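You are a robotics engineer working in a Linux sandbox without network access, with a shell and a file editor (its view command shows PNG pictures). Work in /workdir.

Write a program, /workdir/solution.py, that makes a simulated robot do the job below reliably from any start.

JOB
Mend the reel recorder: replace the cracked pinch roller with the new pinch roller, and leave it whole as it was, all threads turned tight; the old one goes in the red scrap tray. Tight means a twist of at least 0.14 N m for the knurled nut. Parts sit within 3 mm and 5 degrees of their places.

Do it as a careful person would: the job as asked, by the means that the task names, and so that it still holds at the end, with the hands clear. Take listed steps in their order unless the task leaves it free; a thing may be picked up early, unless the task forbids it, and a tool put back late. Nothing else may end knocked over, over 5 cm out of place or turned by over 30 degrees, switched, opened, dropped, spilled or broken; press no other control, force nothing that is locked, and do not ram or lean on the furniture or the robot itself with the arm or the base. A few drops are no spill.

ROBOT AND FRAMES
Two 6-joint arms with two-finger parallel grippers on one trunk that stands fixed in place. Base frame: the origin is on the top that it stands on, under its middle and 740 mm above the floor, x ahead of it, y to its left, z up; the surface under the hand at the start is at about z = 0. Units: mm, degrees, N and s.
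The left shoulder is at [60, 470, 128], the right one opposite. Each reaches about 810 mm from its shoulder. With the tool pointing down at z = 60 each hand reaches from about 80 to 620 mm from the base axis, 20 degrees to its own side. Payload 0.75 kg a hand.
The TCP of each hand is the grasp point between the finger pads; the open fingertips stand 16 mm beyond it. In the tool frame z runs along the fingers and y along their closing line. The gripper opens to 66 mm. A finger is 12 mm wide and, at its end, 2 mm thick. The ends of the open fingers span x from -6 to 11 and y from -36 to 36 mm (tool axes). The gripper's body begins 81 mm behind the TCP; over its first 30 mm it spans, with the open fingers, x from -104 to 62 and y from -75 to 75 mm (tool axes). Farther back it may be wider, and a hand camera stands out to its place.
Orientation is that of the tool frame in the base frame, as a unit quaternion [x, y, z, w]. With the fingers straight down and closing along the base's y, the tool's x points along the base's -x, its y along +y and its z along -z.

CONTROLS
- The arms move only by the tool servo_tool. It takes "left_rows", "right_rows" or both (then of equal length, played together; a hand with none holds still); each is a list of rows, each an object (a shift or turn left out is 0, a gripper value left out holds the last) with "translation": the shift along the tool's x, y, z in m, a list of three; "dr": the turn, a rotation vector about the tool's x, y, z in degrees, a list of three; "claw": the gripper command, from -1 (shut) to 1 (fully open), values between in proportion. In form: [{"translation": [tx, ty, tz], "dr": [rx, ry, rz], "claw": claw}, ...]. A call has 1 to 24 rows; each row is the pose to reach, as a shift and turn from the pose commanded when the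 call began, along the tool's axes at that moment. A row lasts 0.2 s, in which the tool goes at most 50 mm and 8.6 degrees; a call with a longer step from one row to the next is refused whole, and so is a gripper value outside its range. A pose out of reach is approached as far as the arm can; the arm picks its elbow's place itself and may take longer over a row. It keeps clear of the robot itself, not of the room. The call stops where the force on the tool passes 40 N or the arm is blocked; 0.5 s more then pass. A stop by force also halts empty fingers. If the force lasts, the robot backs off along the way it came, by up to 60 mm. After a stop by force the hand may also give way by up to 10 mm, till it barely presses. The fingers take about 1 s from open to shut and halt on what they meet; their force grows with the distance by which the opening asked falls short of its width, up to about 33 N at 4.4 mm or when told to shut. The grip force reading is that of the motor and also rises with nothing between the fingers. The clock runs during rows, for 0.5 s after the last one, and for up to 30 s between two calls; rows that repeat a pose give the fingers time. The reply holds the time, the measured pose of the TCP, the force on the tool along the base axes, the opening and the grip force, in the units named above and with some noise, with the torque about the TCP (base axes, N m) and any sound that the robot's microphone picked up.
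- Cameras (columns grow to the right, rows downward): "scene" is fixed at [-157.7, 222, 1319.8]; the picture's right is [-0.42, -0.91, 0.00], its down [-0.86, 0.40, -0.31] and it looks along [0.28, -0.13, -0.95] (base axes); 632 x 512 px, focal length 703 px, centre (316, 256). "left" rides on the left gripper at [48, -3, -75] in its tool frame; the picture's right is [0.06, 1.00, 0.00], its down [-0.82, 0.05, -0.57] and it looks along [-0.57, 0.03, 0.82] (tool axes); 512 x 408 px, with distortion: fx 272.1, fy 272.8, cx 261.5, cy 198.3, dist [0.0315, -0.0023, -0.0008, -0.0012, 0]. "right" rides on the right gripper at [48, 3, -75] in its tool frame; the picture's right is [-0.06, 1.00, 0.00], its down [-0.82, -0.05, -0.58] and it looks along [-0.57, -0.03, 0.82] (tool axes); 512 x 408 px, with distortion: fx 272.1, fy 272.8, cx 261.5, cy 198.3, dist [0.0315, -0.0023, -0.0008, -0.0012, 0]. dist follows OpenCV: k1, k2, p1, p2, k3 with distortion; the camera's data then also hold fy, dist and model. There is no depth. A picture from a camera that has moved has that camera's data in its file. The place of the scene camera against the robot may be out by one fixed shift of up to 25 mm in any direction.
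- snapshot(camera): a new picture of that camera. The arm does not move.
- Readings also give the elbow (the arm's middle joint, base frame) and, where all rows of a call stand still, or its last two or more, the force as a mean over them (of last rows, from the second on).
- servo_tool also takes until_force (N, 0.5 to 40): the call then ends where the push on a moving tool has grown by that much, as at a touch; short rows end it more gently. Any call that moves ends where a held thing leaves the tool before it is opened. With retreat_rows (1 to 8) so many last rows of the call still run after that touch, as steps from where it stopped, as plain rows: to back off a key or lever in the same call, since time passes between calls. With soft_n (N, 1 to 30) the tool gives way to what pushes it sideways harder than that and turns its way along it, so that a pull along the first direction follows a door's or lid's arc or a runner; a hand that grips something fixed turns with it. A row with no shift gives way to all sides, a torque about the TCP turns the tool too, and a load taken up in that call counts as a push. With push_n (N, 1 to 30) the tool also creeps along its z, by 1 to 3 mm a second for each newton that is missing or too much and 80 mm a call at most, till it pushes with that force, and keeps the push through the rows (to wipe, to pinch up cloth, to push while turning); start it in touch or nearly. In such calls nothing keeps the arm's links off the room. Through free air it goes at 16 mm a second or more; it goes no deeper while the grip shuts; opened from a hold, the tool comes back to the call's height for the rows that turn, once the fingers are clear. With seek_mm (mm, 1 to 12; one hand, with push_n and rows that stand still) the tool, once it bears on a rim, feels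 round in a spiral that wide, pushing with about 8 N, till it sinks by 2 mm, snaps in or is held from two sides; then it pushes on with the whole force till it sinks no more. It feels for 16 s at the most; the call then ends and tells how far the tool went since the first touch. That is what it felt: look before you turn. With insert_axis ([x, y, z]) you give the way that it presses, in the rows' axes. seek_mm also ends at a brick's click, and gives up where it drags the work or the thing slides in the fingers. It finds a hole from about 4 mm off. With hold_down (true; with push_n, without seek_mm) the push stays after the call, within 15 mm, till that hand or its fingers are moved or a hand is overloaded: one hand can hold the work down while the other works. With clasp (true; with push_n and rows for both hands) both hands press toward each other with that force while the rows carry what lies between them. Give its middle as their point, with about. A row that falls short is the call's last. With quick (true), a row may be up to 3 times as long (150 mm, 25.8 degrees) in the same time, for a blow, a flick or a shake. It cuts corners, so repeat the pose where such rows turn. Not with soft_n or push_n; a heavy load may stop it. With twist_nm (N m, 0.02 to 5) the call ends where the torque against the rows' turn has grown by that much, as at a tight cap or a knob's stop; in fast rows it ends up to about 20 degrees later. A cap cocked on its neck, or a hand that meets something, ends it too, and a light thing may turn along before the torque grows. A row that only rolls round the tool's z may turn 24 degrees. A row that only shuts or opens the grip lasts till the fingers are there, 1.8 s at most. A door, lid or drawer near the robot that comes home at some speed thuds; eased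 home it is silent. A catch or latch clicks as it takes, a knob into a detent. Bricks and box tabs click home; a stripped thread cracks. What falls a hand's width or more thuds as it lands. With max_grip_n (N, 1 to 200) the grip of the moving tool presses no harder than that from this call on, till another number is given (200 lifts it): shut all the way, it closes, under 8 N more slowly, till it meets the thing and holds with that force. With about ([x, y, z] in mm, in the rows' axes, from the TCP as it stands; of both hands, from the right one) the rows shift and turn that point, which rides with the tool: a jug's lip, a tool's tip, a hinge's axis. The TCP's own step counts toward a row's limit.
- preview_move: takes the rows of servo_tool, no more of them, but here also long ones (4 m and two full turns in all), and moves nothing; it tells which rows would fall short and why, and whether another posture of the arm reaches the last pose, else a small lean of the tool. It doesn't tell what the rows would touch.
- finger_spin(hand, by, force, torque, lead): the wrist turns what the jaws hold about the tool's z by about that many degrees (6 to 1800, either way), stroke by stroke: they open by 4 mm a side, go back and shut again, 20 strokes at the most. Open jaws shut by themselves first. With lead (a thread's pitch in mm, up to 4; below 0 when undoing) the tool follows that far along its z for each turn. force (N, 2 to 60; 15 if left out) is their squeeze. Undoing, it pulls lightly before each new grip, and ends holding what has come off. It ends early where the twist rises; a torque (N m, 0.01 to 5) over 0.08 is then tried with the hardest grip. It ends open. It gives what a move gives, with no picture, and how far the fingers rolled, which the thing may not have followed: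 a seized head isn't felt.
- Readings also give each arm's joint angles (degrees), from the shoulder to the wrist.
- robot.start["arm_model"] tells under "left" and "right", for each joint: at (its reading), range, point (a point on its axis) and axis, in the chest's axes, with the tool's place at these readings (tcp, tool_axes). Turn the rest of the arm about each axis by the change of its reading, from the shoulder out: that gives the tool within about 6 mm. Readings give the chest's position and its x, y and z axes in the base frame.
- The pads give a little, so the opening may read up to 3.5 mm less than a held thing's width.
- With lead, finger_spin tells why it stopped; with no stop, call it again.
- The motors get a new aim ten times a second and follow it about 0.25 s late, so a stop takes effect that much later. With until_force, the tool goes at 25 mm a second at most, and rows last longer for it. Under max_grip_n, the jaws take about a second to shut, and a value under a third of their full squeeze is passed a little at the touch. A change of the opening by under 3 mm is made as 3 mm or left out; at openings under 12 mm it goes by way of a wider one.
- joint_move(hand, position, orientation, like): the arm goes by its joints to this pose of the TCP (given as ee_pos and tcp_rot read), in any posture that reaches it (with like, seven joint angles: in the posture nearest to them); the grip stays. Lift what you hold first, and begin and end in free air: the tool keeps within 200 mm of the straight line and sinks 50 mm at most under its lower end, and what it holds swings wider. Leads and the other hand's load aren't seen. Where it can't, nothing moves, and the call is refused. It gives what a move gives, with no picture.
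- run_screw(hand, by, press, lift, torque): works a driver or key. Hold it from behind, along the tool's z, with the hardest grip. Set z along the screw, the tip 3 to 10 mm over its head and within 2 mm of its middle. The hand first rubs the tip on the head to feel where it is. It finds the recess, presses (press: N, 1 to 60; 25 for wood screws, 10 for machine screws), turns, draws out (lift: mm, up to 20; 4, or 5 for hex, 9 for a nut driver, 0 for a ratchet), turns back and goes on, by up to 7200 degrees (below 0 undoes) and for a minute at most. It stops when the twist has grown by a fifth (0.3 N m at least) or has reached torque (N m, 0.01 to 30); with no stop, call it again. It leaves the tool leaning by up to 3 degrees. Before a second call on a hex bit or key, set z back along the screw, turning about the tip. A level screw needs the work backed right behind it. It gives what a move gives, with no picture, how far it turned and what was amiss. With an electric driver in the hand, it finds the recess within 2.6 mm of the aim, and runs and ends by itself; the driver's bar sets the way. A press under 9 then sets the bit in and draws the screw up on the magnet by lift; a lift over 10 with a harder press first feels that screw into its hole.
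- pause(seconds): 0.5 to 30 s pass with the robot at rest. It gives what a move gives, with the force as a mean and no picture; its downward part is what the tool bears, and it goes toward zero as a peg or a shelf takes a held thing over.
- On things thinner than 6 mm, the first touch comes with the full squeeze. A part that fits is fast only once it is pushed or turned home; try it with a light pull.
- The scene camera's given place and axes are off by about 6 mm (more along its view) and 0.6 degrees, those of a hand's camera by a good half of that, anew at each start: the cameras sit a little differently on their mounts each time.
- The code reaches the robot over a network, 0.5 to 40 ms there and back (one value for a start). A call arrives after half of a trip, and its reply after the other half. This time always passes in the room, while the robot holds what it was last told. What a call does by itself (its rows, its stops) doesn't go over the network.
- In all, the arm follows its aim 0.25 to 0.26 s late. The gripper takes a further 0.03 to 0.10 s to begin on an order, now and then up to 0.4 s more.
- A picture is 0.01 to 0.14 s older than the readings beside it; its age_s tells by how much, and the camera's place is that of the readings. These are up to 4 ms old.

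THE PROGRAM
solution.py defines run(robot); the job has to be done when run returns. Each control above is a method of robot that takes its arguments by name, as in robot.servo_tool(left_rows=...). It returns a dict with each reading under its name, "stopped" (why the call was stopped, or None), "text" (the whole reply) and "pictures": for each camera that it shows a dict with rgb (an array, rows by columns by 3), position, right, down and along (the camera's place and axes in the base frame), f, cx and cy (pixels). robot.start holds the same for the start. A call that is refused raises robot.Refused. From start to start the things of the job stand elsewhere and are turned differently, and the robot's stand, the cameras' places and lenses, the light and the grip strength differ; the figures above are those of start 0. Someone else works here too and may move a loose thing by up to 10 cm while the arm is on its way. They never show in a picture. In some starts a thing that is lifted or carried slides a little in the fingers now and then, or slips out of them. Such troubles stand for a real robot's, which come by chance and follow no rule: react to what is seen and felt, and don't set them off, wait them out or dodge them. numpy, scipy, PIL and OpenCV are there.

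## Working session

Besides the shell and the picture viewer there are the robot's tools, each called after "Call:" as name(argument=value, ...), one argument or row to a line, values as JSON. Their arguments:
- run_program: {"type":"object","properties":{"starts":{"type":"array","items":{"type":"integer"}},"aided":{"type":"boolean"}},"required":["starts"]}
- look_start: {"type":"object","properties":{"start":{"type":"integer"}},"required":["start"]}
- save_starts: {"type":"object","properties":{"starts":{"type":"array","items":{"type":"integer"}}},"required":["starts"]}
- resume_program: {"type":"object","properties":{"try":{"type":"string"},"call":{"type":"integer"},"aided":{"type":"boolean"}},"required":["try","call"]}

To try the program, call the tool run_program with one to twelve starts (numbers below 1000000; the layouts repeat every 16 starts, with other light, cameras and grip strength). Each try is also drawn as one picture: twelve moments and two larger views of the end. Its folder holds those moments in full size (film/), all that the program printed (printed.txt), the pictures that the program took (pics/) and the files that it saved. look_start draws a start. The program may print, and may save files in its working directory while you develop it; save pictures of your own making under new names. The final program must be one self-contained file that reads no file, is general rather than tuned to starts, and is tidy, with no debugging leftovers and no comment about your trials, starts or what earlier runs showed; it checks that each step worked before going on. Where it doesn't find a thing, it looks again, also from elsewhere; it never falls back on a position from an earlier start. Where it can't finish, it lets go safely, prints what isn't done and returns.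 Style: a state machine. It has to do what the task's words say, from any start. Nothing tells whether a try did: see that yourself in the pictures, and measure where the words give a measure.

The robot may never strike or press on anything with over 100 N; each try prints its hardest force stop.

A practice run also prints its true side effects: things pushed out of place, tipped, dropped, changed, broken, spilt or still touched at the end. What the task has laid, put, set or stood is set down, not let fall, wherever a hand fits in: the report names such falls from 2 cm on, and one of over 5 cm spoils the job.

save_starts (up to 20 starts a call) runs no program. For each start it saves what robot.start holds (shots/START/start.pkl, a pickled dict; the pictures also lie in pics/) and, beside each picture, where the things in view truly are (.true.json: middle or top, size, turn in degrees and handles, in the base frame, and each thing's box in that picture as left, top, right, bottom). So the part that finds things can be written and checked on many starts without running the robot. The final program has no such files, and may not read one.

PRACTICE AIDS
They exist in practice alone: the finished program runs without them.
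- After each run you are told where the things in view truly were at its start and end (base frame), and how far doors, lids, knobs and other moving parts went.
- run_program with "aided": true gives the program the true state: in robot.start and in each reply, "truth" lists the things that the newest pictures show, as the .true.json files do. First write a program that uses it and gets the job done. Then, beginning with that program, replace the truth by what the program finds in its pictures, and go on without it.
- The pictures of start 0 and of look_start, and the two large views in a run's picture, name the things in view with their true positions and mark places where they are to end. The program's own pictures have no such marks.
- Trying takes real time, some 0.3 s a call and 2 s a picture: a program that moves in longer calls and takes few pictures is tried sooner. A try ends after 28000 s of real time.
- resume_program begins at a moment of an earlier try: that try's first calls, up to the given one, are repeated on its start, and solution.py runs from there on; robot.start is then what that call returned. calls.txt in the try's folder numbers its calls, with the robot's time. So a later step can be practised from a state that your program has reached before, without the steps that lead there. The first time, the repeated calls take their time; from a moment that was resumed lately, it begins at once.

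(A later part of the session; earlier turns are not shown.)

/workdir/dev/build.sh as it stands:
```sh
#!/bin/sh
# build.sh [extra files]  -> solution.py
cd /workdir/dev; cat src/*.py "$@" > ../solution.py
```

```bash
cd /workdir/dev/src; cat 60_hands.py 70_job.py
```

```text
# ---------------------------------------------------------------- handling the parts

class Hands:
    """What the two arms can do with the parts. One arm works at a time while the other is parked."""

    def __init__(self, robot, bench):
        self.bench = bench
        self.arms = [Arm(robot, side, bench.recorder) for side in ("right", "left")]

    # --- getting about

    def travel(self, goal):
        """Carries the hand to a pose, clear of everything on the bench but no higher than that takes."""
        arm = self.arm
        start, goal = arm.tool(), arm.within_reach(goal)
        swing = np.r_[np.zeros(5), arm.heading(goal) - arm.heading(start)]
        step = step_between(nudged(start, swing), goal)
        shares = np.linspace(0, 1, int(max(np.linalg.norm(step[:3]) / 24, abs(swing[5]) / 5.5)) + 2)
        poses = [nudged(nudged(start, swing * share), step * share) for share in shares]
        underside, clearance = arm.underside(), 15 if arm.part else 25
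        levels = np.array([pose[2, 3] for pose in poses])
        needed = levels + clearance - [self.bench.gap(pose, underside, 20) for pose in poses]
        run_up = np.maximum(np.abs(shares[:, None] - shares) * np.hypot(*step[:2]) - 24, 0)
        lifts = np.maximum(np.max(needed - run_up, axis=1) - levels, 0)
        if lifts[0] > 3:
            arm.move(raised(start, lifts[0]), 80)
        arm.run_through([raised(pose, lift) for pose, lift in zip(poses[1:], lifts[1:])])
        if lifts[-1] > 1:
            arm.move(goal, 60)

    def over_board(self):
        return tips_at((150 * self.arm.sign, -10, 170), self.arm.headings.mean())

    def park(self):
        arm = self.arm
        if arm.tool()[2, 3] < 180:
            self.travel(self.over_board())
        self.travel(inverse(arm.recorder_pose()) @ hand_down((270, -370 * arm.sign, 270), 30 * arm.sign))
        arm.parked = True

    def use(self, arm):
        if arm is not self.arm and not self.arm.parked:
            self.park()
        self.arm, was_parked, arm.parked = arm, arm.parked, False
        if not arm.knows_recorder:
            self.calibrate()
        elif was_parked:
            self.travel(self.over_board())
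            self.look()

    # --- looking

    def look(self, at_recorder=False):
        self.bench.update_recorder()
        view = self.arm.look()
        if at_recorder and not view.located:
            self.arm.knows_recorder = False
            raise Trouble("the recorder is not where it was")
        return view

    def calibrate(self):
        """Looks at the recorder in several postures, which tells the errors of this arm's joints apart."""
        arm, located = self.arm, []
        for x, y, z, swing in ((60, -10, 234, 90), (50, -50, 194, 45), (20, -60, 174, 0), (40, -43, 164, 90)):
            self.travel(tips_at((x * arm.sign, y, z), 90 + swing * arm.sign))
            located.append(self.look().located)
        arm.knows_recorder = sum(located) >= 3
        if not arm.knows_recorder:
            raise Trouble(f"the {arm.side} camera does not find the recorder")

    def search(self, thing):
        """Looks for a thing from one place after another, the nearest to where it was last first."""
        last = thing.pose[:2, 3].copy()
        pole = inverse(self.arm.recorder_pose())[:2, 3]
        spots = [last] + [(x, y) for x in range(-330, 331, 110) for y in range(-140, 101, 80)]
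        spots = [(x, min(y, 100)) for x, y in spots if apart((x, y - 30), pole) > 130]
        for spot in sorted(spots, key=lambda spot: apart(spot, last))[:20]:
            viewpoint = tips_at((spot[0], spot[1] - 30, 150), 90)
            self.use(min(self.arms, key=lambda arm: arm.stretch(viewpoint) - 0.3 * (arm is self.arm)))
            self.travel(viewpoint)
            if thing.find(self.look(), self.bench, spot, 130):
                return
        raise Trouble(f"the {thing.name} is not to be found")

    def finds(self, thing, within):
        """Looks at a thing afresh and tells whether it is still within so many mm of where it was."""
        before = thing.pose[:2, 3].copy()
        view = self.look(at_recorder=apart(before, POST) < 30)
        return thing.find(view, self.bench, before, 120) and apart(thing.pose[:2, 3], before) < within

    # --- taking

    def reach_for(self, part):
        """Brings the open fingers round a part, looking at each stage; False if it is not where it was."""
        arm = self.arm
        heading, opening = self.bench.way_in(arm, part)
        over = float(self.bench.heights(part.place, 8)) - part.place[2] - part.grip_level
        arm.set_opening(opening)
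        self.travel(part.grasp(heading, over + 40))
        if not self.finds(part, 20):
            return False
        for rise, speed, across in ((over + 8, 60, 1.5), (0, 35, 0.6)):
            arm.move(part.grasp(heading, rise), speed, free=rise > 0)
            arm.settle(part.grasp(heading, rise), across, 1.5 * across, 1.2 * across)
            if not self.finds(part, 4):
                return False
        return arm.settle(part.grasp(heading), 1.0, 1.2, 1.0, tries=6)

    def grip(self, part, squeeze):
        arm = self.arm
        arm.set_opening(0, squeeze)
        part.take_into(arm)
        if not part.fills(arm.opening):
            raise Trouble(f"the fingers did not get hold of the {part.name}")

    def pull(self, forces):
        """Pulls the held part up with one force after another; tells whether it came."""
        arm, start = self.arm, self.arm.tool()[2, 3]
        for force in forces:
            arm.press(-force, hold=3)
            if arm.tool()[2, 3] > start + 3.5:
                arm.part.mounted = False
                return True
        return False

    def regrip_nut(self, heading, squeeze):
        """Lets go of the nut on its post, rolls the wrist to a heading and takes the nut again."""
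        arm, nut = self.arm, self.bench.nut
        if arm.part:
            self.let_go()
        arm.roll(arm.heading(arm.tool()) - heading)
        if self.finds(nut, np.inf) and not nut.mounted:
            raise Trouble("the nut has fallen off its post")
        arm.settle(nut.grasp(heading), 0.8, 1.3, 1.2)
        self.grip(nut, squeeze)
        arm.relax()

    def unscrew(self):
        """Turns the nut back, half a turn at a stroke, until it comes with a light pull."""
        arm, nut = self.arm, self.bench.nut
        for _ in range(30):
            arm.roll(-np.ptp(arm.headings), -PITCH / 2)
            if nut.place[2] > THREAD_START - 2 and self.pull([4, 4]):
                return True
            self.regrip_nut(arm.headings[0], nut.squeeze)
        return False

    def pick_up(self, part):
        """Grips a part, frees it if it is mounted, and lifts it; puts it back if it slides down in the fingers."""
        arm = self.arm
        self.grip(part, part.squeeze)
        if part.mounted:
            arm.relax()
            came = self.unscrew() if part is self.bench.nut else self.pull([5, 5, 9, 13, 17, 21, 25, 29])
            self.after_touching()
            if not came:
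                raise Trouble(f"the {part.name} does not come off")
            clear = (*part.pose[:2, 3], part.clear_level)
            arm.move(part.hand_for(clear, arm.heading(arm.tool())), 35, free=False)
            self.check_hold()
        else:
            place = part.place
            arm.move(raised(arm.tool(), 15), 40, free=False)
            self.check_hold()
            if part.overlap < 0.6 * (part.height - part.grip_level):
                self.stand_on(place, arm.heading(arm.tool()))

    def check_hold(self):
        """Measures how the part sits in the fingers, as it may have slid."""
        part = self.arm.part
        view = self.look()
        if not part.fills(self.arm.opening):
            raise Trouble(f"the {part.name} has slipped out of the fingers")
        fit = part.fit_in_hand(view)
        if fit.good:
            part.held = inverse(view.tool) @ fit.pose

    def take(self, part, goal=None):
        """Gets a part into a hand that can bring it to `goal`, passing it across the deck if need be."""
        for _ in range(10):
            if not part.holder:
                if not part.known:
                    self.search(part)
                self.use(min(self.arms, key=lambda arm: (not arm.reaches(part.place, 25),
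                                                         goal is not None and not arm.reaches(goal, 18),
                                                         arm is not self.arm)))
                if self.reach_for(part):
                    self.pick_up(part)
            elif goal is None or self.arm.reaches(goal, 18):
                return
            else:
                both = sorted(self.arms, key=lambda arm: arm is not self.arm)
                self.set_down(self.bench.free_spot(part, both, (85 * self.arm.sign, -55)))
        raise Trouble(f"the {part.name} cannot be picked up")

    # --- putting

    def after_touching(self):
        for arm in self.arms:
            arm.allow_for_sliding(1.0)

    def let_go(self):
        arm, part = self.arm, self.arm.part
        arm.relax()
        part.leave_hand()
        arm.set_opening(min(part.width + 14, FULL_OPENING))

    def lower(self, place, heading):
        """Lowers the held part straight onto a seat, wiggling it where it catches; tells whether it got there."""
        arm, part = self.arm, self.arm.part
        drop = part.place[2] - place[2] + 1
        for level in np.linspace(part.place[2], place[2] - 1, int(drop / 9) + 2)[1:]:
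            centre = np.array([*place[:2], level])
            arm.move(part.hand_for(centre, heading), 20, free=False)
            for _ in range(3):
                if part.place[2] > level + 2.6:
                    arm.run_through([part.hand_for(centre + (x, y, 0), heading + swing) for x, y, swing in part.WIGGLE],
                                    free=False)
            if part.place[2] > level + 3.2:
                return False
        return True

    def stand_on(self, place, heading):
        """Stands the held part on the flat place just under it, and looks where it has come to rest."""
        arm, part = self.arm, self.arm.part
        just_over = part.hand_for(np.add(place, (0, 0, 5)), heading)
        arm.move(just_over, 40, free=False)
        arm.settle(just_over, 2.0, 1.5, 1.2)
        arm.move(part.hand_for(np.add(place, (0, 0, -1)), heading), 20, free=False)
        self.let_go()
        arm.move(raised(arm.tool(), part.height + 12), 60, free=False)
        self.finds(part, 10)

    def set_down(self, place):
        heading = self.arm.part.usual_heading(self.arm)
        self.travel(self.arm.part.hand_for(np.add(place, (0, 0, 22)), heading))
        self.check_hold()
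        self.stand_on(place, heading)

    def put_aside(self, part, across, back):
        """Lays a part on the board, on the side of the arm that takes it."""
        self.take(part)
        self.set_down(self.bench.free_spot(part, [self.arm], (across * self.arm.sign, back)))

    def bring_home(self, part, rest, heading):
        """Lines the held part up over its seat and lowers it until its foot is at the level `rest`."""
        arm = self.arm
        self.travel(part.hand_for((*part.seat[:2], part.clear_level), heading))
        for _ in range(4):
            for across in (1.2, 0.4):
                self.check_hold()
                just_over = part.hand_for((*part.seat[:2], part.entry_level + 3), heading)
                arm.move(just_over, 40)
                arm.settle(just_over, across, 1.2, 1.5 * across)
            arrived = self.lower((*part.seat[:2], rest), heading)
            self.after_touching()
            if arrived:
                part.mounted = True
                return
            arm.move(part.hand_for((*part.seat[:2], part.clear_level), heading), 35, free=False)
        raise Trouble(f"the {part.name} does not go onto its seat")

    def leave_on_seat(self):
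        """Lets go of a part and draws the hand up; it counts as seated only once it has been seen so."""
        part = self.arm.part
        self.let_go()
        self.arm.move(raised(self.arm.tool(), part.clear_level - part.seat[2]), 50, free=False)
        part.known = False
        if not self.finds(part, np.inf):
            self.search(part)

# ---------------------------------------------------------------- the job

class State(Enum):
    SURVEY = "find the recorder, the new roller and the scrap tray"
    REMOVE_COVER = "take off the head cover"
    REMOVE_NUT = "unscrew the knurled nut"
    REMOVE_WASHER = "lift off the dust washer"
    SCRAP_ROLLER = "put the cracked roller in the scrap tray"
    FIT_ROLLER = "fit the new roller"
    FIT_WASHER = "put the dust washer back"
    START_NUT = "put the knurled nut back"
    TIGHTEN_NUT = "turn the knurled nut tight"
    FIT_COVER = "snap the head cover home"
    CHECK = "check that the cracked roller lies in the tray"
    DONE = "withdraw"


class Job:
    """The state machine. Each step works from the bench as it is found, so it can be repeated after a mishap."""

    PATIENCE = 5
    TIGHT, LEAST_TIGHT = 0.24, 0.18  # N m over the twist of free running

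    def __init__(self, robot):
        self.robot = robot
        self.bench = Bench()
        self.hands = Hands(robot, self.bench)
        self.state = State.SURVEY
        self.failures = Counter()

    def run(self):
        while self.state is not State.DONE:
            try:
                self.state = getattr(self, self.state.name.lower())()
            except (Trouble, self.robot.Refused) as trouble:
                print(f"Trouble in the step '{self.state.value}': {trouble}.")
                self.failures[self.state] += 1
                self.attempt(self.recover)
                if self.failures[self.state] >= self.PATIENCE:
                    break
        self.withdraw()

    def attempt(self, action):
        try:
            action()
        except (Trouble, self.robot.Refused) as trouble:
            print(f"Further trouble: {trouble}.")

    # --- the steps

    def survey(self):
        bench, hands = self.bench, self.hands
        stand = bench.recorder.find_from_afar(View(self.robot.start["pictures"]["scene"]))
        if stand is None:
            raise Trouble("the recorder is not to be found")
        for arm in hands.arms:
            arm.expect_recorder(stand)
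            arm.resume_command()
        hands.use(hands.arms[1])
        hands.search(bench.new)
        hands.use(hands.arms[0])
        hands.search(bench.tray)
        return State.REMOVE_COVER

    def remove_cover(self):
        self.hands.put_aside(self.bench.cover, 225, 100)
        return State.REMOVE_NUT

    def remove_nut(self):
        self.hands.put_aside(self.bench.nut, 190, 35)
        return State.REMOVE_WASHER

    def remove_washer(self):
        self.hands.put_aside(self.bench.washer, 250, 35)
        return State.SCRAP_ROLLER

    def scrap_roller(self):
        hands, tray, roller = self.hands, self.bench.tray, self.bench.cracked
        for _ in range(4):
            if not tray.known:
                hands.search(tray)
            hands.take(roller, tray.middle)
            hands.travel(roller.hand_for(tray.middle + [0, 0, 50], 90))
            if hands.finds(tray, 12):
                hands.set_down(tray.middle)
                if roller.known and tray.holds(roller):
                    return State.CHECK if self.bench.cover.mounted else State.FIT_ROLLER
        raise Trouble("the cracked roller is not in the tray")

    def fit_disc(self, part):
        self.hands.take(part, (*POST, POST_TOP))
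        self.hands.bring_home(part, part.seat[2], 90)
        self.hands.leave_on_seat()
        if not part.seated:
            raise Trouble(f"the {part.name} is not down on its seat")

    def fit_roller(self):
        self.fit_disc(self.bench.new)
        return State.FIT_WASHER

    def fit_washer(self):
        self.fit_disc(self.bench.washer)
        return State.START_NUT

    def start_nut(self):
        hands, nut = self.hands, self.bench.nut
        hands.take(nut, (*POST, POST_TOP))
        hands.bring_home(nut, THREAD_START, hands.arm.headings[-1])
        hands.arm.press(2)
        hands.arm.roll(np.ptp(hands.arm.headings), PITCH / 2, twist_nm=0.12, may_stop=True)
        return State.TIGHTEN_NUT

    def tighten_nut(self):
        hands, nut = self.hands, self.bench.nut
        if not nut.holder:
            hands.search(nut)
            if not nut.mounted or not hands.reach_for(nut):
                return State.START_NUT
        arm, running, bindings = hands.arm, [0.06], 0
        for _ in range(30):
            hands.regrip_nut(arm.headings[-1], 22)
            if arm.roll(np.ptp(arm.headings), PITCH / 2, twist_nm=0.12, may_stop=True):
                running.append(arm.twist)
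                continue
            hands.regrip_nut(arm.headings.mean(), nut.squeeze)
            if nut.place[2] > NUT_SEAT + 1.5:
                bindings += 1
                if bindings == 3:
                    self.state = State.START_NUT
                    raise Trouble("the nut binds before it is down")
            elif self.wrench(np.median(running)) >= self.LEAST_TIGHT:
                hands.after_touching()
                hands.leave_on_seat()
                if nut.seated:
                    return State.FIT_COVER
                break
        raise Trouble("the nut does not come tight on its seat")

    def wrench(self, friction):
        """Turns the nut on in small steps; gives the greatest twist reached, net of the wrist's friction."""
        arm, twists = self.hands.arm, []
        while len(twists) < 14 and max(twists, default=0) < self.TIGHT:
            arm.roll(1.5, hold=2)
            twists.append(arm.twist - friction)
        return max(twists)

    def fit_cover(self):
        hands, cover = self.hands, self.bench.cover
        hands.take(cover, cover.seat + [0, 0, 60])
        arm = hands.arm
        hands.bring_home(cover, cover.seat[2] + 1, cover.usual_heading(arm))

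        def snapped():
            return arm.heard.rfind("snap") > arm.heard.rfind("pop")

        for force in range(4, 49, 4):
            if snapped() or not arm.press(force, hold=3, may_stop=True):
                break
        hands.after_touching()
        hands.leave_on_seat()
        if not (snapped() and cover.seated):
            raise Trouble("the head cover has not snapped home")
        return State.CHECK

    def check(self):
        tray, roller = self.bench.tray, self.bench.cracked
        self.hands.search(tray)
        self.hands.search(roller)
        return State.DONE if tray.holds(roller) else State.SCRAP_ROLLER

    # --- mishaps and the end

    def recover(self):
        """Frees the hand of a part that is lost or fast on the recorder, and draws it up."""
        hands, arm = self.hands, self.hands.arm
        part = arm.part
        if part and (part.mounted or not part.fills(arm.opening)):
            hands.let_go()
            part.known = False
        hands.after_touching()
        arm.move(raised(arm.tool(), np.clip(165 - arm.tool()[2, 3], 0, 150)), 50, free=False)

    def withdraw(self):
        hands = self.hands
        if hands.arm.part:
            self.attempt(lambda: hands.put_aside(hands.arm.part, 200, 40))
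        self.attempt(hands.park)
        left = [state.value for state in list(State)[list(State).index(self.state):-1]]
        print("Not done: " + "; ".join(left) + "." if left else "The recorder is mended.")


def run(robot):
    Job(robot).run()
```

```bash
cd /workdir/dev; cat hooks.py summ.py offl.py lk.py x1.py; ls ../runs
```

```text
# ================= dev hooks
import pickle, time, io, traceback
np.set_printoptions(suppress=True, linewidth=220, precision=1)
LOG, CK, EVENTS = [], {}, []
JOB = [None]
DETAIL = True
import builtins
LINES = []
def print(*a, **k): LINES.append(' '.join(str(x) for x in a))
class Tap:
    def __init__(s, robot): s.r = robot; s.start = robot.start; s.Refused = robot.Refused; s.n = 0; s.last = None; s.truth = robot.start.get('truth'); s.t = 0; s.rec = None; s.peak = 0
    def __getattr__(s, name):
        def call(**kw):
            r = getattr(s.r, name)(**kw); s.n += 1
            if name == 'snapshot': s.last = r; s.truth = r.get('truth', s.truth)
            s.t = r.get('time_s', s.t)
            keys = ('stops so far', 'time_s', 'left_', 'right_', 'chest', 'left joints', 'right joints')
            t = [l[:170] for l in r['text'].split('\n') if l and not l.startswith(keys) and 'torque grew' not in l]
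            if t and name != 'snapshot' and not t[0].startswith(('went by its joints', 'moved by')): print(f'  #{s.n} TEXT', t)
            return r
        return call
def true_of(name):
    robot = JOB[0].robot
    if not robot.truth: return None
    T = {t['name']: t for t in robot.truth if 'centre' in t}
    if 'reel recorder' in T: robot.rec = T['reel recorder']
    if name not in T or robot.rec is None: return None
    rec = robot.rec
    return carry(inverse(upright((*rec['centre'][:2], 0), rec['yaw'])), T[name]['centre']), T[name].get('tilt'), wrapped(T[name].get('yaw', 0) - rec['yaw'])
def versus(part, pose):
    t = true_of(part.name)
    if t is None: return ''
    mid = carry(pose, (0, 0, getattr(part, 'height', 44) / 2))
    return f'err {mid - t[0]} tilt {t[1]}'
_look = Arm.look
def look(self):
    before = self.tool()
    v = _look(self); r = self.robot; v.n = r.n
    d = step_between(before, self.tool())
    if (not v.located and v.fit.seen.sum() > 40) or (np.abs(d[:3]).max() > 1.5 and self.knows_recorder): print(f'  #{r.n} look {self.side[0]} n={v.fit.count} share={v.fit.share:.2f} ok={v.located} d={d}')
    b = JOB[0].bench
    LOG.append(dict(n=r.n, side=self.side, pic=r.last['pictures'][self.side], pose=v.pose, tool=v.tool, opening=self.opening, blind=np.packbits(v.blind), fingers=np.packbits(v.fingers), located=v.located,
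        covered=self.recorder.covered, stack_top=self.recorder.stack_top, truth=r.last.get('truth'), rec=r.rec, stand=self.recorder_pose(), tag=JOB[0].state.name, count=v.fit.count, share=v.fit.share,
        parts={p.name: dict(pose=p.pose, mounted=p.mounted, known=p.known, held=p.held if p.holder else None) for p in b.parts}, tray=(b.tray.pose, b.tray.known), calls=[]))
    return v
Arm.look = look
_fit = Part.fit
FITS = []
def fit(self, *a, **k):
    f = _fit(self, *a, **k); FITS.append(f); return f
Part.fit = fit
def wrap_find(cls):
    _find = cls.find
    def find(self, view, bench, centre, reach):
        FITS.clear(); t0 = time.process_time()
        ok = _find(self, view, bench, centre, reach)
        LOG[-1]['calls'].append(('find', self.name, np.array(centre), reach, ok, self.pose))
        best = max(FITS, key=lambda f: (f.good, f.share * min(f.count, 80))) if FITS else None
        q = f'n={best.count} s={best.share:.2f} fits={len(FITS)}' if best else f'score={getattr(self, "score", 0):.2f}'
        bad = not ok or (best is not None and (best.share < 0.7 or len(FITS) > 10))
        if DETAIL or bad: print(f'  #{view.n} find {self.name[:7]} {"ok" if ok else "NO"} {self.pose[:3, 3]} {q} {versus(self, self.pose)} cpu {time.process_time() - t0:.1f}')
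        return ok
    cls.find = find
wrap_find(Part); wrap_find(Tray)
_fih = Part.fit_in_hand
def fih(self, view):
    FITS.clear(); f = _fih(self, view)
    LOG[-1]['calls'].append(('hand', self.name, f.good, f.pose))
    d = step_between(self.held, inverse(view.tool) @ f.pose)
    if DETAIL or not f.good or np.abs(d).max() > 1.5: print(f'  #{view.n} hand {self.name[:7]} {"ok" if f.good else "NO"} d={d} n={f.count} s={f.share:.2f} fits={len(FITS)} {versus(self, f.pose)} open {self.holder.opening}')
    return f
Part.fit_in_hand = fih
_settle = Arm.settle
def settle(self, goal, *a, **k):
    n = self.robot.n; ok = _settle(self, goal, *a, **k)
    EVENTS.append(('settle', self.side, a, self.robot.n - n, ok))
    if not ok or self.robot.n - n > 6: print(f'  #{self.robot.n} settle {self.side[0]} {a} tries {self.robot.n - n} ok={ok} miss {step_between(self.tool(), goal)} stretch {self.stretch(goal):.2f}')
    return ok
Arm.settle = settle
_press = Arm.press
def press(self, force, *a, **k):
    before = self.tool(); ok = _press(self, force, *a, **k)
    if force and DETAIL: print(f'  #{self.robot.n} press {force} moved {step_between(before, self.tool())[:3]} F {self.reply[self.side + "_wrist_force"]}')
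    return ok
Arm.press = press
_lower = Hands.lower
def lower(self, place, heading):
    n = self.arm.robot.n; ok = _lower(self, place, heading)
    print(f'  #{self.arm.robot.n} lower {self.arm.part.name[:7]} ok={ok} calls {self.arm.robot.n - n} off {self.arm.part.place - place}')
    return ok
Hands.lower = lower
_grip = Hands.grip
def grip(self, part, squeeze):
    try: _grip(self, part, squeeze)
    finally:
        if part is not self.bench.nut or not part.mounted: print(f'  #{self.arm.robot.n} grip {part.name[:7]} open {self.arm.opening} force {self.arm.reply[self.arm.side + "_grip_force"]} held {part.held[:3, 3]}')
Hands.grip = grip
_wrench = Job.wrench
def wrench(self, friction):
    arm = self.hands.arm; seen = []; _roll = arm.roll
    def roll(*a, **k): _roll(*a, **k); seen.append(round(float(arm.twist - friction), 2))
    arm.roll = roll
    try: return _wrench(self, friction)
    finally: del arm.roll; print('twists', seen, 'friction %.2f' % friction)
Job.wrench = wrench
def ckpt(job):
    robot = job.robot
    class P(pickle.Pickler):
        def persistent_id(s, o):
            if o is robot: return 'robot'
            if isinstance(o, type) and globals().get(o.__name__) is o and o.__module__ == Arm.__module__: return o.__name__
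            if isinstance(o, State): return 'State.' + o.name
    f = io.BytesIO(); P(f).dump(job); CK[robot.n] = f.getvalue()
def restore(robot, run, n):
    class U(pickle.Unpickler):
        def persistent_load(s, k): return robot if k == 'robot' else State[k[6:]] if k.startswith('State.') else globals()[k]
    robot.n = n
    return U(io.BytesIO(pickle.load(open('/workdir/runs/%s/ckpt.pkl' % run, 'rb'))[n])).load()
def wrap_step(name):
    f = getattr(Job, name)
    def step(self):
        ckpt(self); print(f'#{self.robot.n} t={self.robot.t} {name}')
        return f(self)
    setattr(Job, name, step)
for _s in list(State)[:-1]: wrap_step(_s.name.lower())
RESUME = None
def run(robot):
    robot = Tap(robot)
    job = JOB[0] = restore(robot, *RESUME) if RESUME else Job(robot)
    try: job.run()
    except Exception: print('CRASH', traceback.format_exc())
    finally:
        s = [e[3] for e in EVENTS if e[0] == 'settle']
        print(f'END calls {robot.n} t={robot.t} looks {len(LOG)} settle tries mean {np.mean(s or [0]):.1f} cpu {time.process_time():.0f}')
        open('log.txt', 'w').write('\n'.join(LINES) + '\n')
        for l in [l for l in LINES if l.startswith(('Trouble', 'Further', 'CRASH', 'Not done'))][:6]: builtins.print(l[-160:])
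        pickle.dump(LOG, open('looks.pkl', 'wb')); pickle.dump(CK, open('ckpt.pkl', 'wb'))
"""summ.py RUNPREFIX : one line per try from log.txt + last truths"""
import sys, glob, re, pickle
for d in sorted(glob.glob('/workdir/runs/%s_*' % sys.argv[1]), key=lambda d: int(d.split('start')[1])):
    try: L = open(d + '/log.txt').read().splitlines()
    except Exception: print(d, 'no log'); continue
    ev = []
    for l in L:
        m = re.match(r'  #(\d+) hand (.{7}) (ok|NO) d=\[(.*?)\]', l)
        if m:
            v = [float(x) for x in m[4].split()]
            if m[3] == 'NO' or max(abs(v[0]), abs(v[2])) > 2.2 or abs(v[4]) > 4: ev.append(f'#{m[1]} slide {m[2]} {m[3]} x{v[0]} z{v[2]} p{v[4]}')
        m = re.match(r'  #(\d+) find (.{7}) NO', l)
        if m: ev.append(f'#{m[1]} miss {m[2]}')
        if 'ok=False' in l and (' lower ' in l or ' settle ' in l): ev.append(' '.join(l.split()[:4]) + ' F')
        if l.startswith(('Trouble', 'Further')): ev.append('TROUBLE ' + l.split(': ', 1)[1][:70])
        if l.startswith('CRASH'): ev.append('CRASH')
        if 'TEXT' in l and not re.search("heard: (pop|snap)'\\]", l): ev.append(l.strip()[:90])
    tw = [l[7:].split('fr')[0] for l in L if l.startswith('twists')]
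    sn = [re.search(r'press (\d+)', L[k + 1]) for k, l in enumerate(L[:-1]) if 'heard: snap' in l]
    print(d.split('/')[-1], 'OK' if 'The recorder is mended.' in L else 'FAIL', L[-1][4:24], 'tw', tw, 'snap', [m and m[1] for m in sn])
    if ev: print('     ', '; '.join(ev[:12])[:900])
import sys, pickle, subprocess, os, importlib
subprocess.run('cat /workdir/dev/src/*.py > /tmp/core.py', shell=True)
sys.path.insert(0,'/tmp')
from core import *
np.set_printoptions(suppress=True, linewidth=200, precision=2)
def load(run): return pickle.load(open(f'/workdir/runs/{run}/looks.pkl','rb'))
def view_of(l):
    v=View(l['pic']); v.pose=l['pose']; v.tool=l['tool']; sh=v.grey.shape
    v.blind=np.unpackbits(l['blind'])[:sh[0]*sh[1]].reshape(sh)>0
    v.fingers=np.unpackbits(l.get('fingers',l['blind']))[:sh[0]*sh[1]].reshape(sh)>0
    return v
def bench_of(l):
    b=Bench()
    for p in b.parts:
        s=l['parts'][p.name]; p.pose,p.mounted,p.known,p.held=s['pose'],s['mounted'],s['known'],s['held']
        if s['held'] is not None:
            p.holder=type('H',(),{'tool':staticmethod(lambda: l['tool'])})
    b.tray.pose,b.tray.known=l['tray']; b.update_recorder()
    return b
def truth(l,name):
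    T={t['name']:t for t in l['truth'] or [] if 'centre' in t}
    rec=T.get('reel recorder',l.get('rec'))
    if name not in T or rec is None: return None
    return carry(inverse(upright((*rec['centre'][:2],0),rec['yaw'])),T[name]['centre']),T[name].get('tilt'),wrapped(T[name].get('yaw',0)-rec['yaw'])
def draw(v,outline,good=None,scale=2,im=None,col=(0,255,0)):
    if im is None: im=cv2.resize(np.ascontiguousarray(v.rgb[...,::-1].astype(np.uint8)),None,fx=scale,fy=scale,interpolation=cv2.INTER_CUBIC)
    px=v.pixels(outline[:,0] if outline.ndim==3 else outline)
    for k,p in enumerate(px):
        if np.abs(p).max()<2000: cv2.circle(im,tuple(((p+.5)*scale).astype(int).tolist()),1,col if good is None or good[k] else (0,0,255),-1)
    return im
"""lk.py RUN COLS SCALE n1 n2 ... : montage of logged looks"""
import sys, pickle, cv2, numpy as np
from mont import mont
log = {l['n']: l for l in pickle.load(open('/workdir/runs/%s/looks.pkl' % sys.argv[1], 'rb'))}
ims = []
for n in sys.argv[4:]:
    l = log[int(n)]; im = np.ascontiguousarray(l['pic']['rgb'][..., ::-1])
    cv2.putText(im, '%s %s' % (n, l['tag']), (4, 14), 0, .5, (0, 255, 255), 1); ims.append(im)
mont(ims, '/workdir/v/a.png', int(sys.argv[2]), float(sys.argv[3]))
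RESUME = ('022_start5', 215)
def run(robot):
    robot = Tap(robot); job = JOB[0] = restore(robot, *RESUME); H = job.hands; part = job.bench.new
    global DETAIL; DETAIL = False
    try:
        H.take(part, (*POST, POST_TOP)); arm = H.arm
        H.travel(part.hand_for((*POST, 118), 90)); H.check_hold()
        at = lambda x, y, z, h=90: part.hand_for((POST[0] + x, POST[1] + y, z), h)
        arm.move(at(0, 0, 107), 40); H.check_hold(); arm.settle(at(0, 0, 107), .4)
        arm.move(at(0, 0, 98), 20, free=False)
        rng = np.random.default_rng(0)
        def circ(z): arm.run_through([at(1.2 * np.cos(a), 1.2 * np.sin(a), z) for a in np.arange(9) * np.pi / 4], free=False)
        def twist(z): arm.run_through([at(0, 0, z, 90 + h) for h in (6, 12, 18, 12, 6, 0, -6, -12, -18, -12, -6, 0)], free=False)
        def both(z): arm.run_through([at(r * np.cos(a), r * np.sin(a), z, 90 + h) for h, r, a in zip((6, 12, 18, 12, 6, 0, -6, -12, -18, -12, -6, 0), (1.5, 1.5, 0, 1.5, 1.5, 0, 1.5, 1.5, 0, 1.5, 1.5, 0), np.radians([0, 45, 0, 225, 270, 0, 90, 135, 0, 315, 180, 0]))], free=False)
        def peck(z):
            arm.move(at(0, 0, 97), 20, free=False); arm.settle(at(0, 0, 97), .3, 1.5, 1); arm.move(at(0, 0, z), 20, free=False)
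        k = 0
        for trial in range(44):
            a = rng.uniform(0, 6.28); o = 1.2 * np.array([np.cos(a), np.sin(a)])
            arm.move(at(*o, 98), 25, free=False); arm.move(at(*o, 89), 20, free=False)
            p = part.place - (*POST, 0)
            if p[2] < 92.5: print('free', o, p); continue
            f = (twist, both, peck, circ)[k % 4]; k += 1; res = []
            for rep in range(3):
                f(89); res.append(round(part.place[2], 1))
                if part.place[2] < 92.5: break
            print('STUCK', o, p, f.__name__, res)
            H.check_hold()
    except Exception: print('CRASH', traceback.format_exc())
    finally: open('log.txt', 'w').write('\n'.join(LINES) + '\n')
002_start1
003_start0
004_start0
005_start0
005_start12
005_start3
006_start3
007_start3
008_start3
009_start3
010_start0
011_start0
012_start0
013_start0
014_start0
015_start0
016_start0
017_start0
018_start0
019_start0
019_start12
019_start3
020_start0
021_start0
022_start1
022_start2
022_start3
022_start4
022_start5
022_start6
023_start5
024_start10
024_start11
024_start2
024_start7
024_start8
024_start9
```

```bash
cd /workdir/dev; ./build.sh hooks.py
```

```text
(no output)
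```

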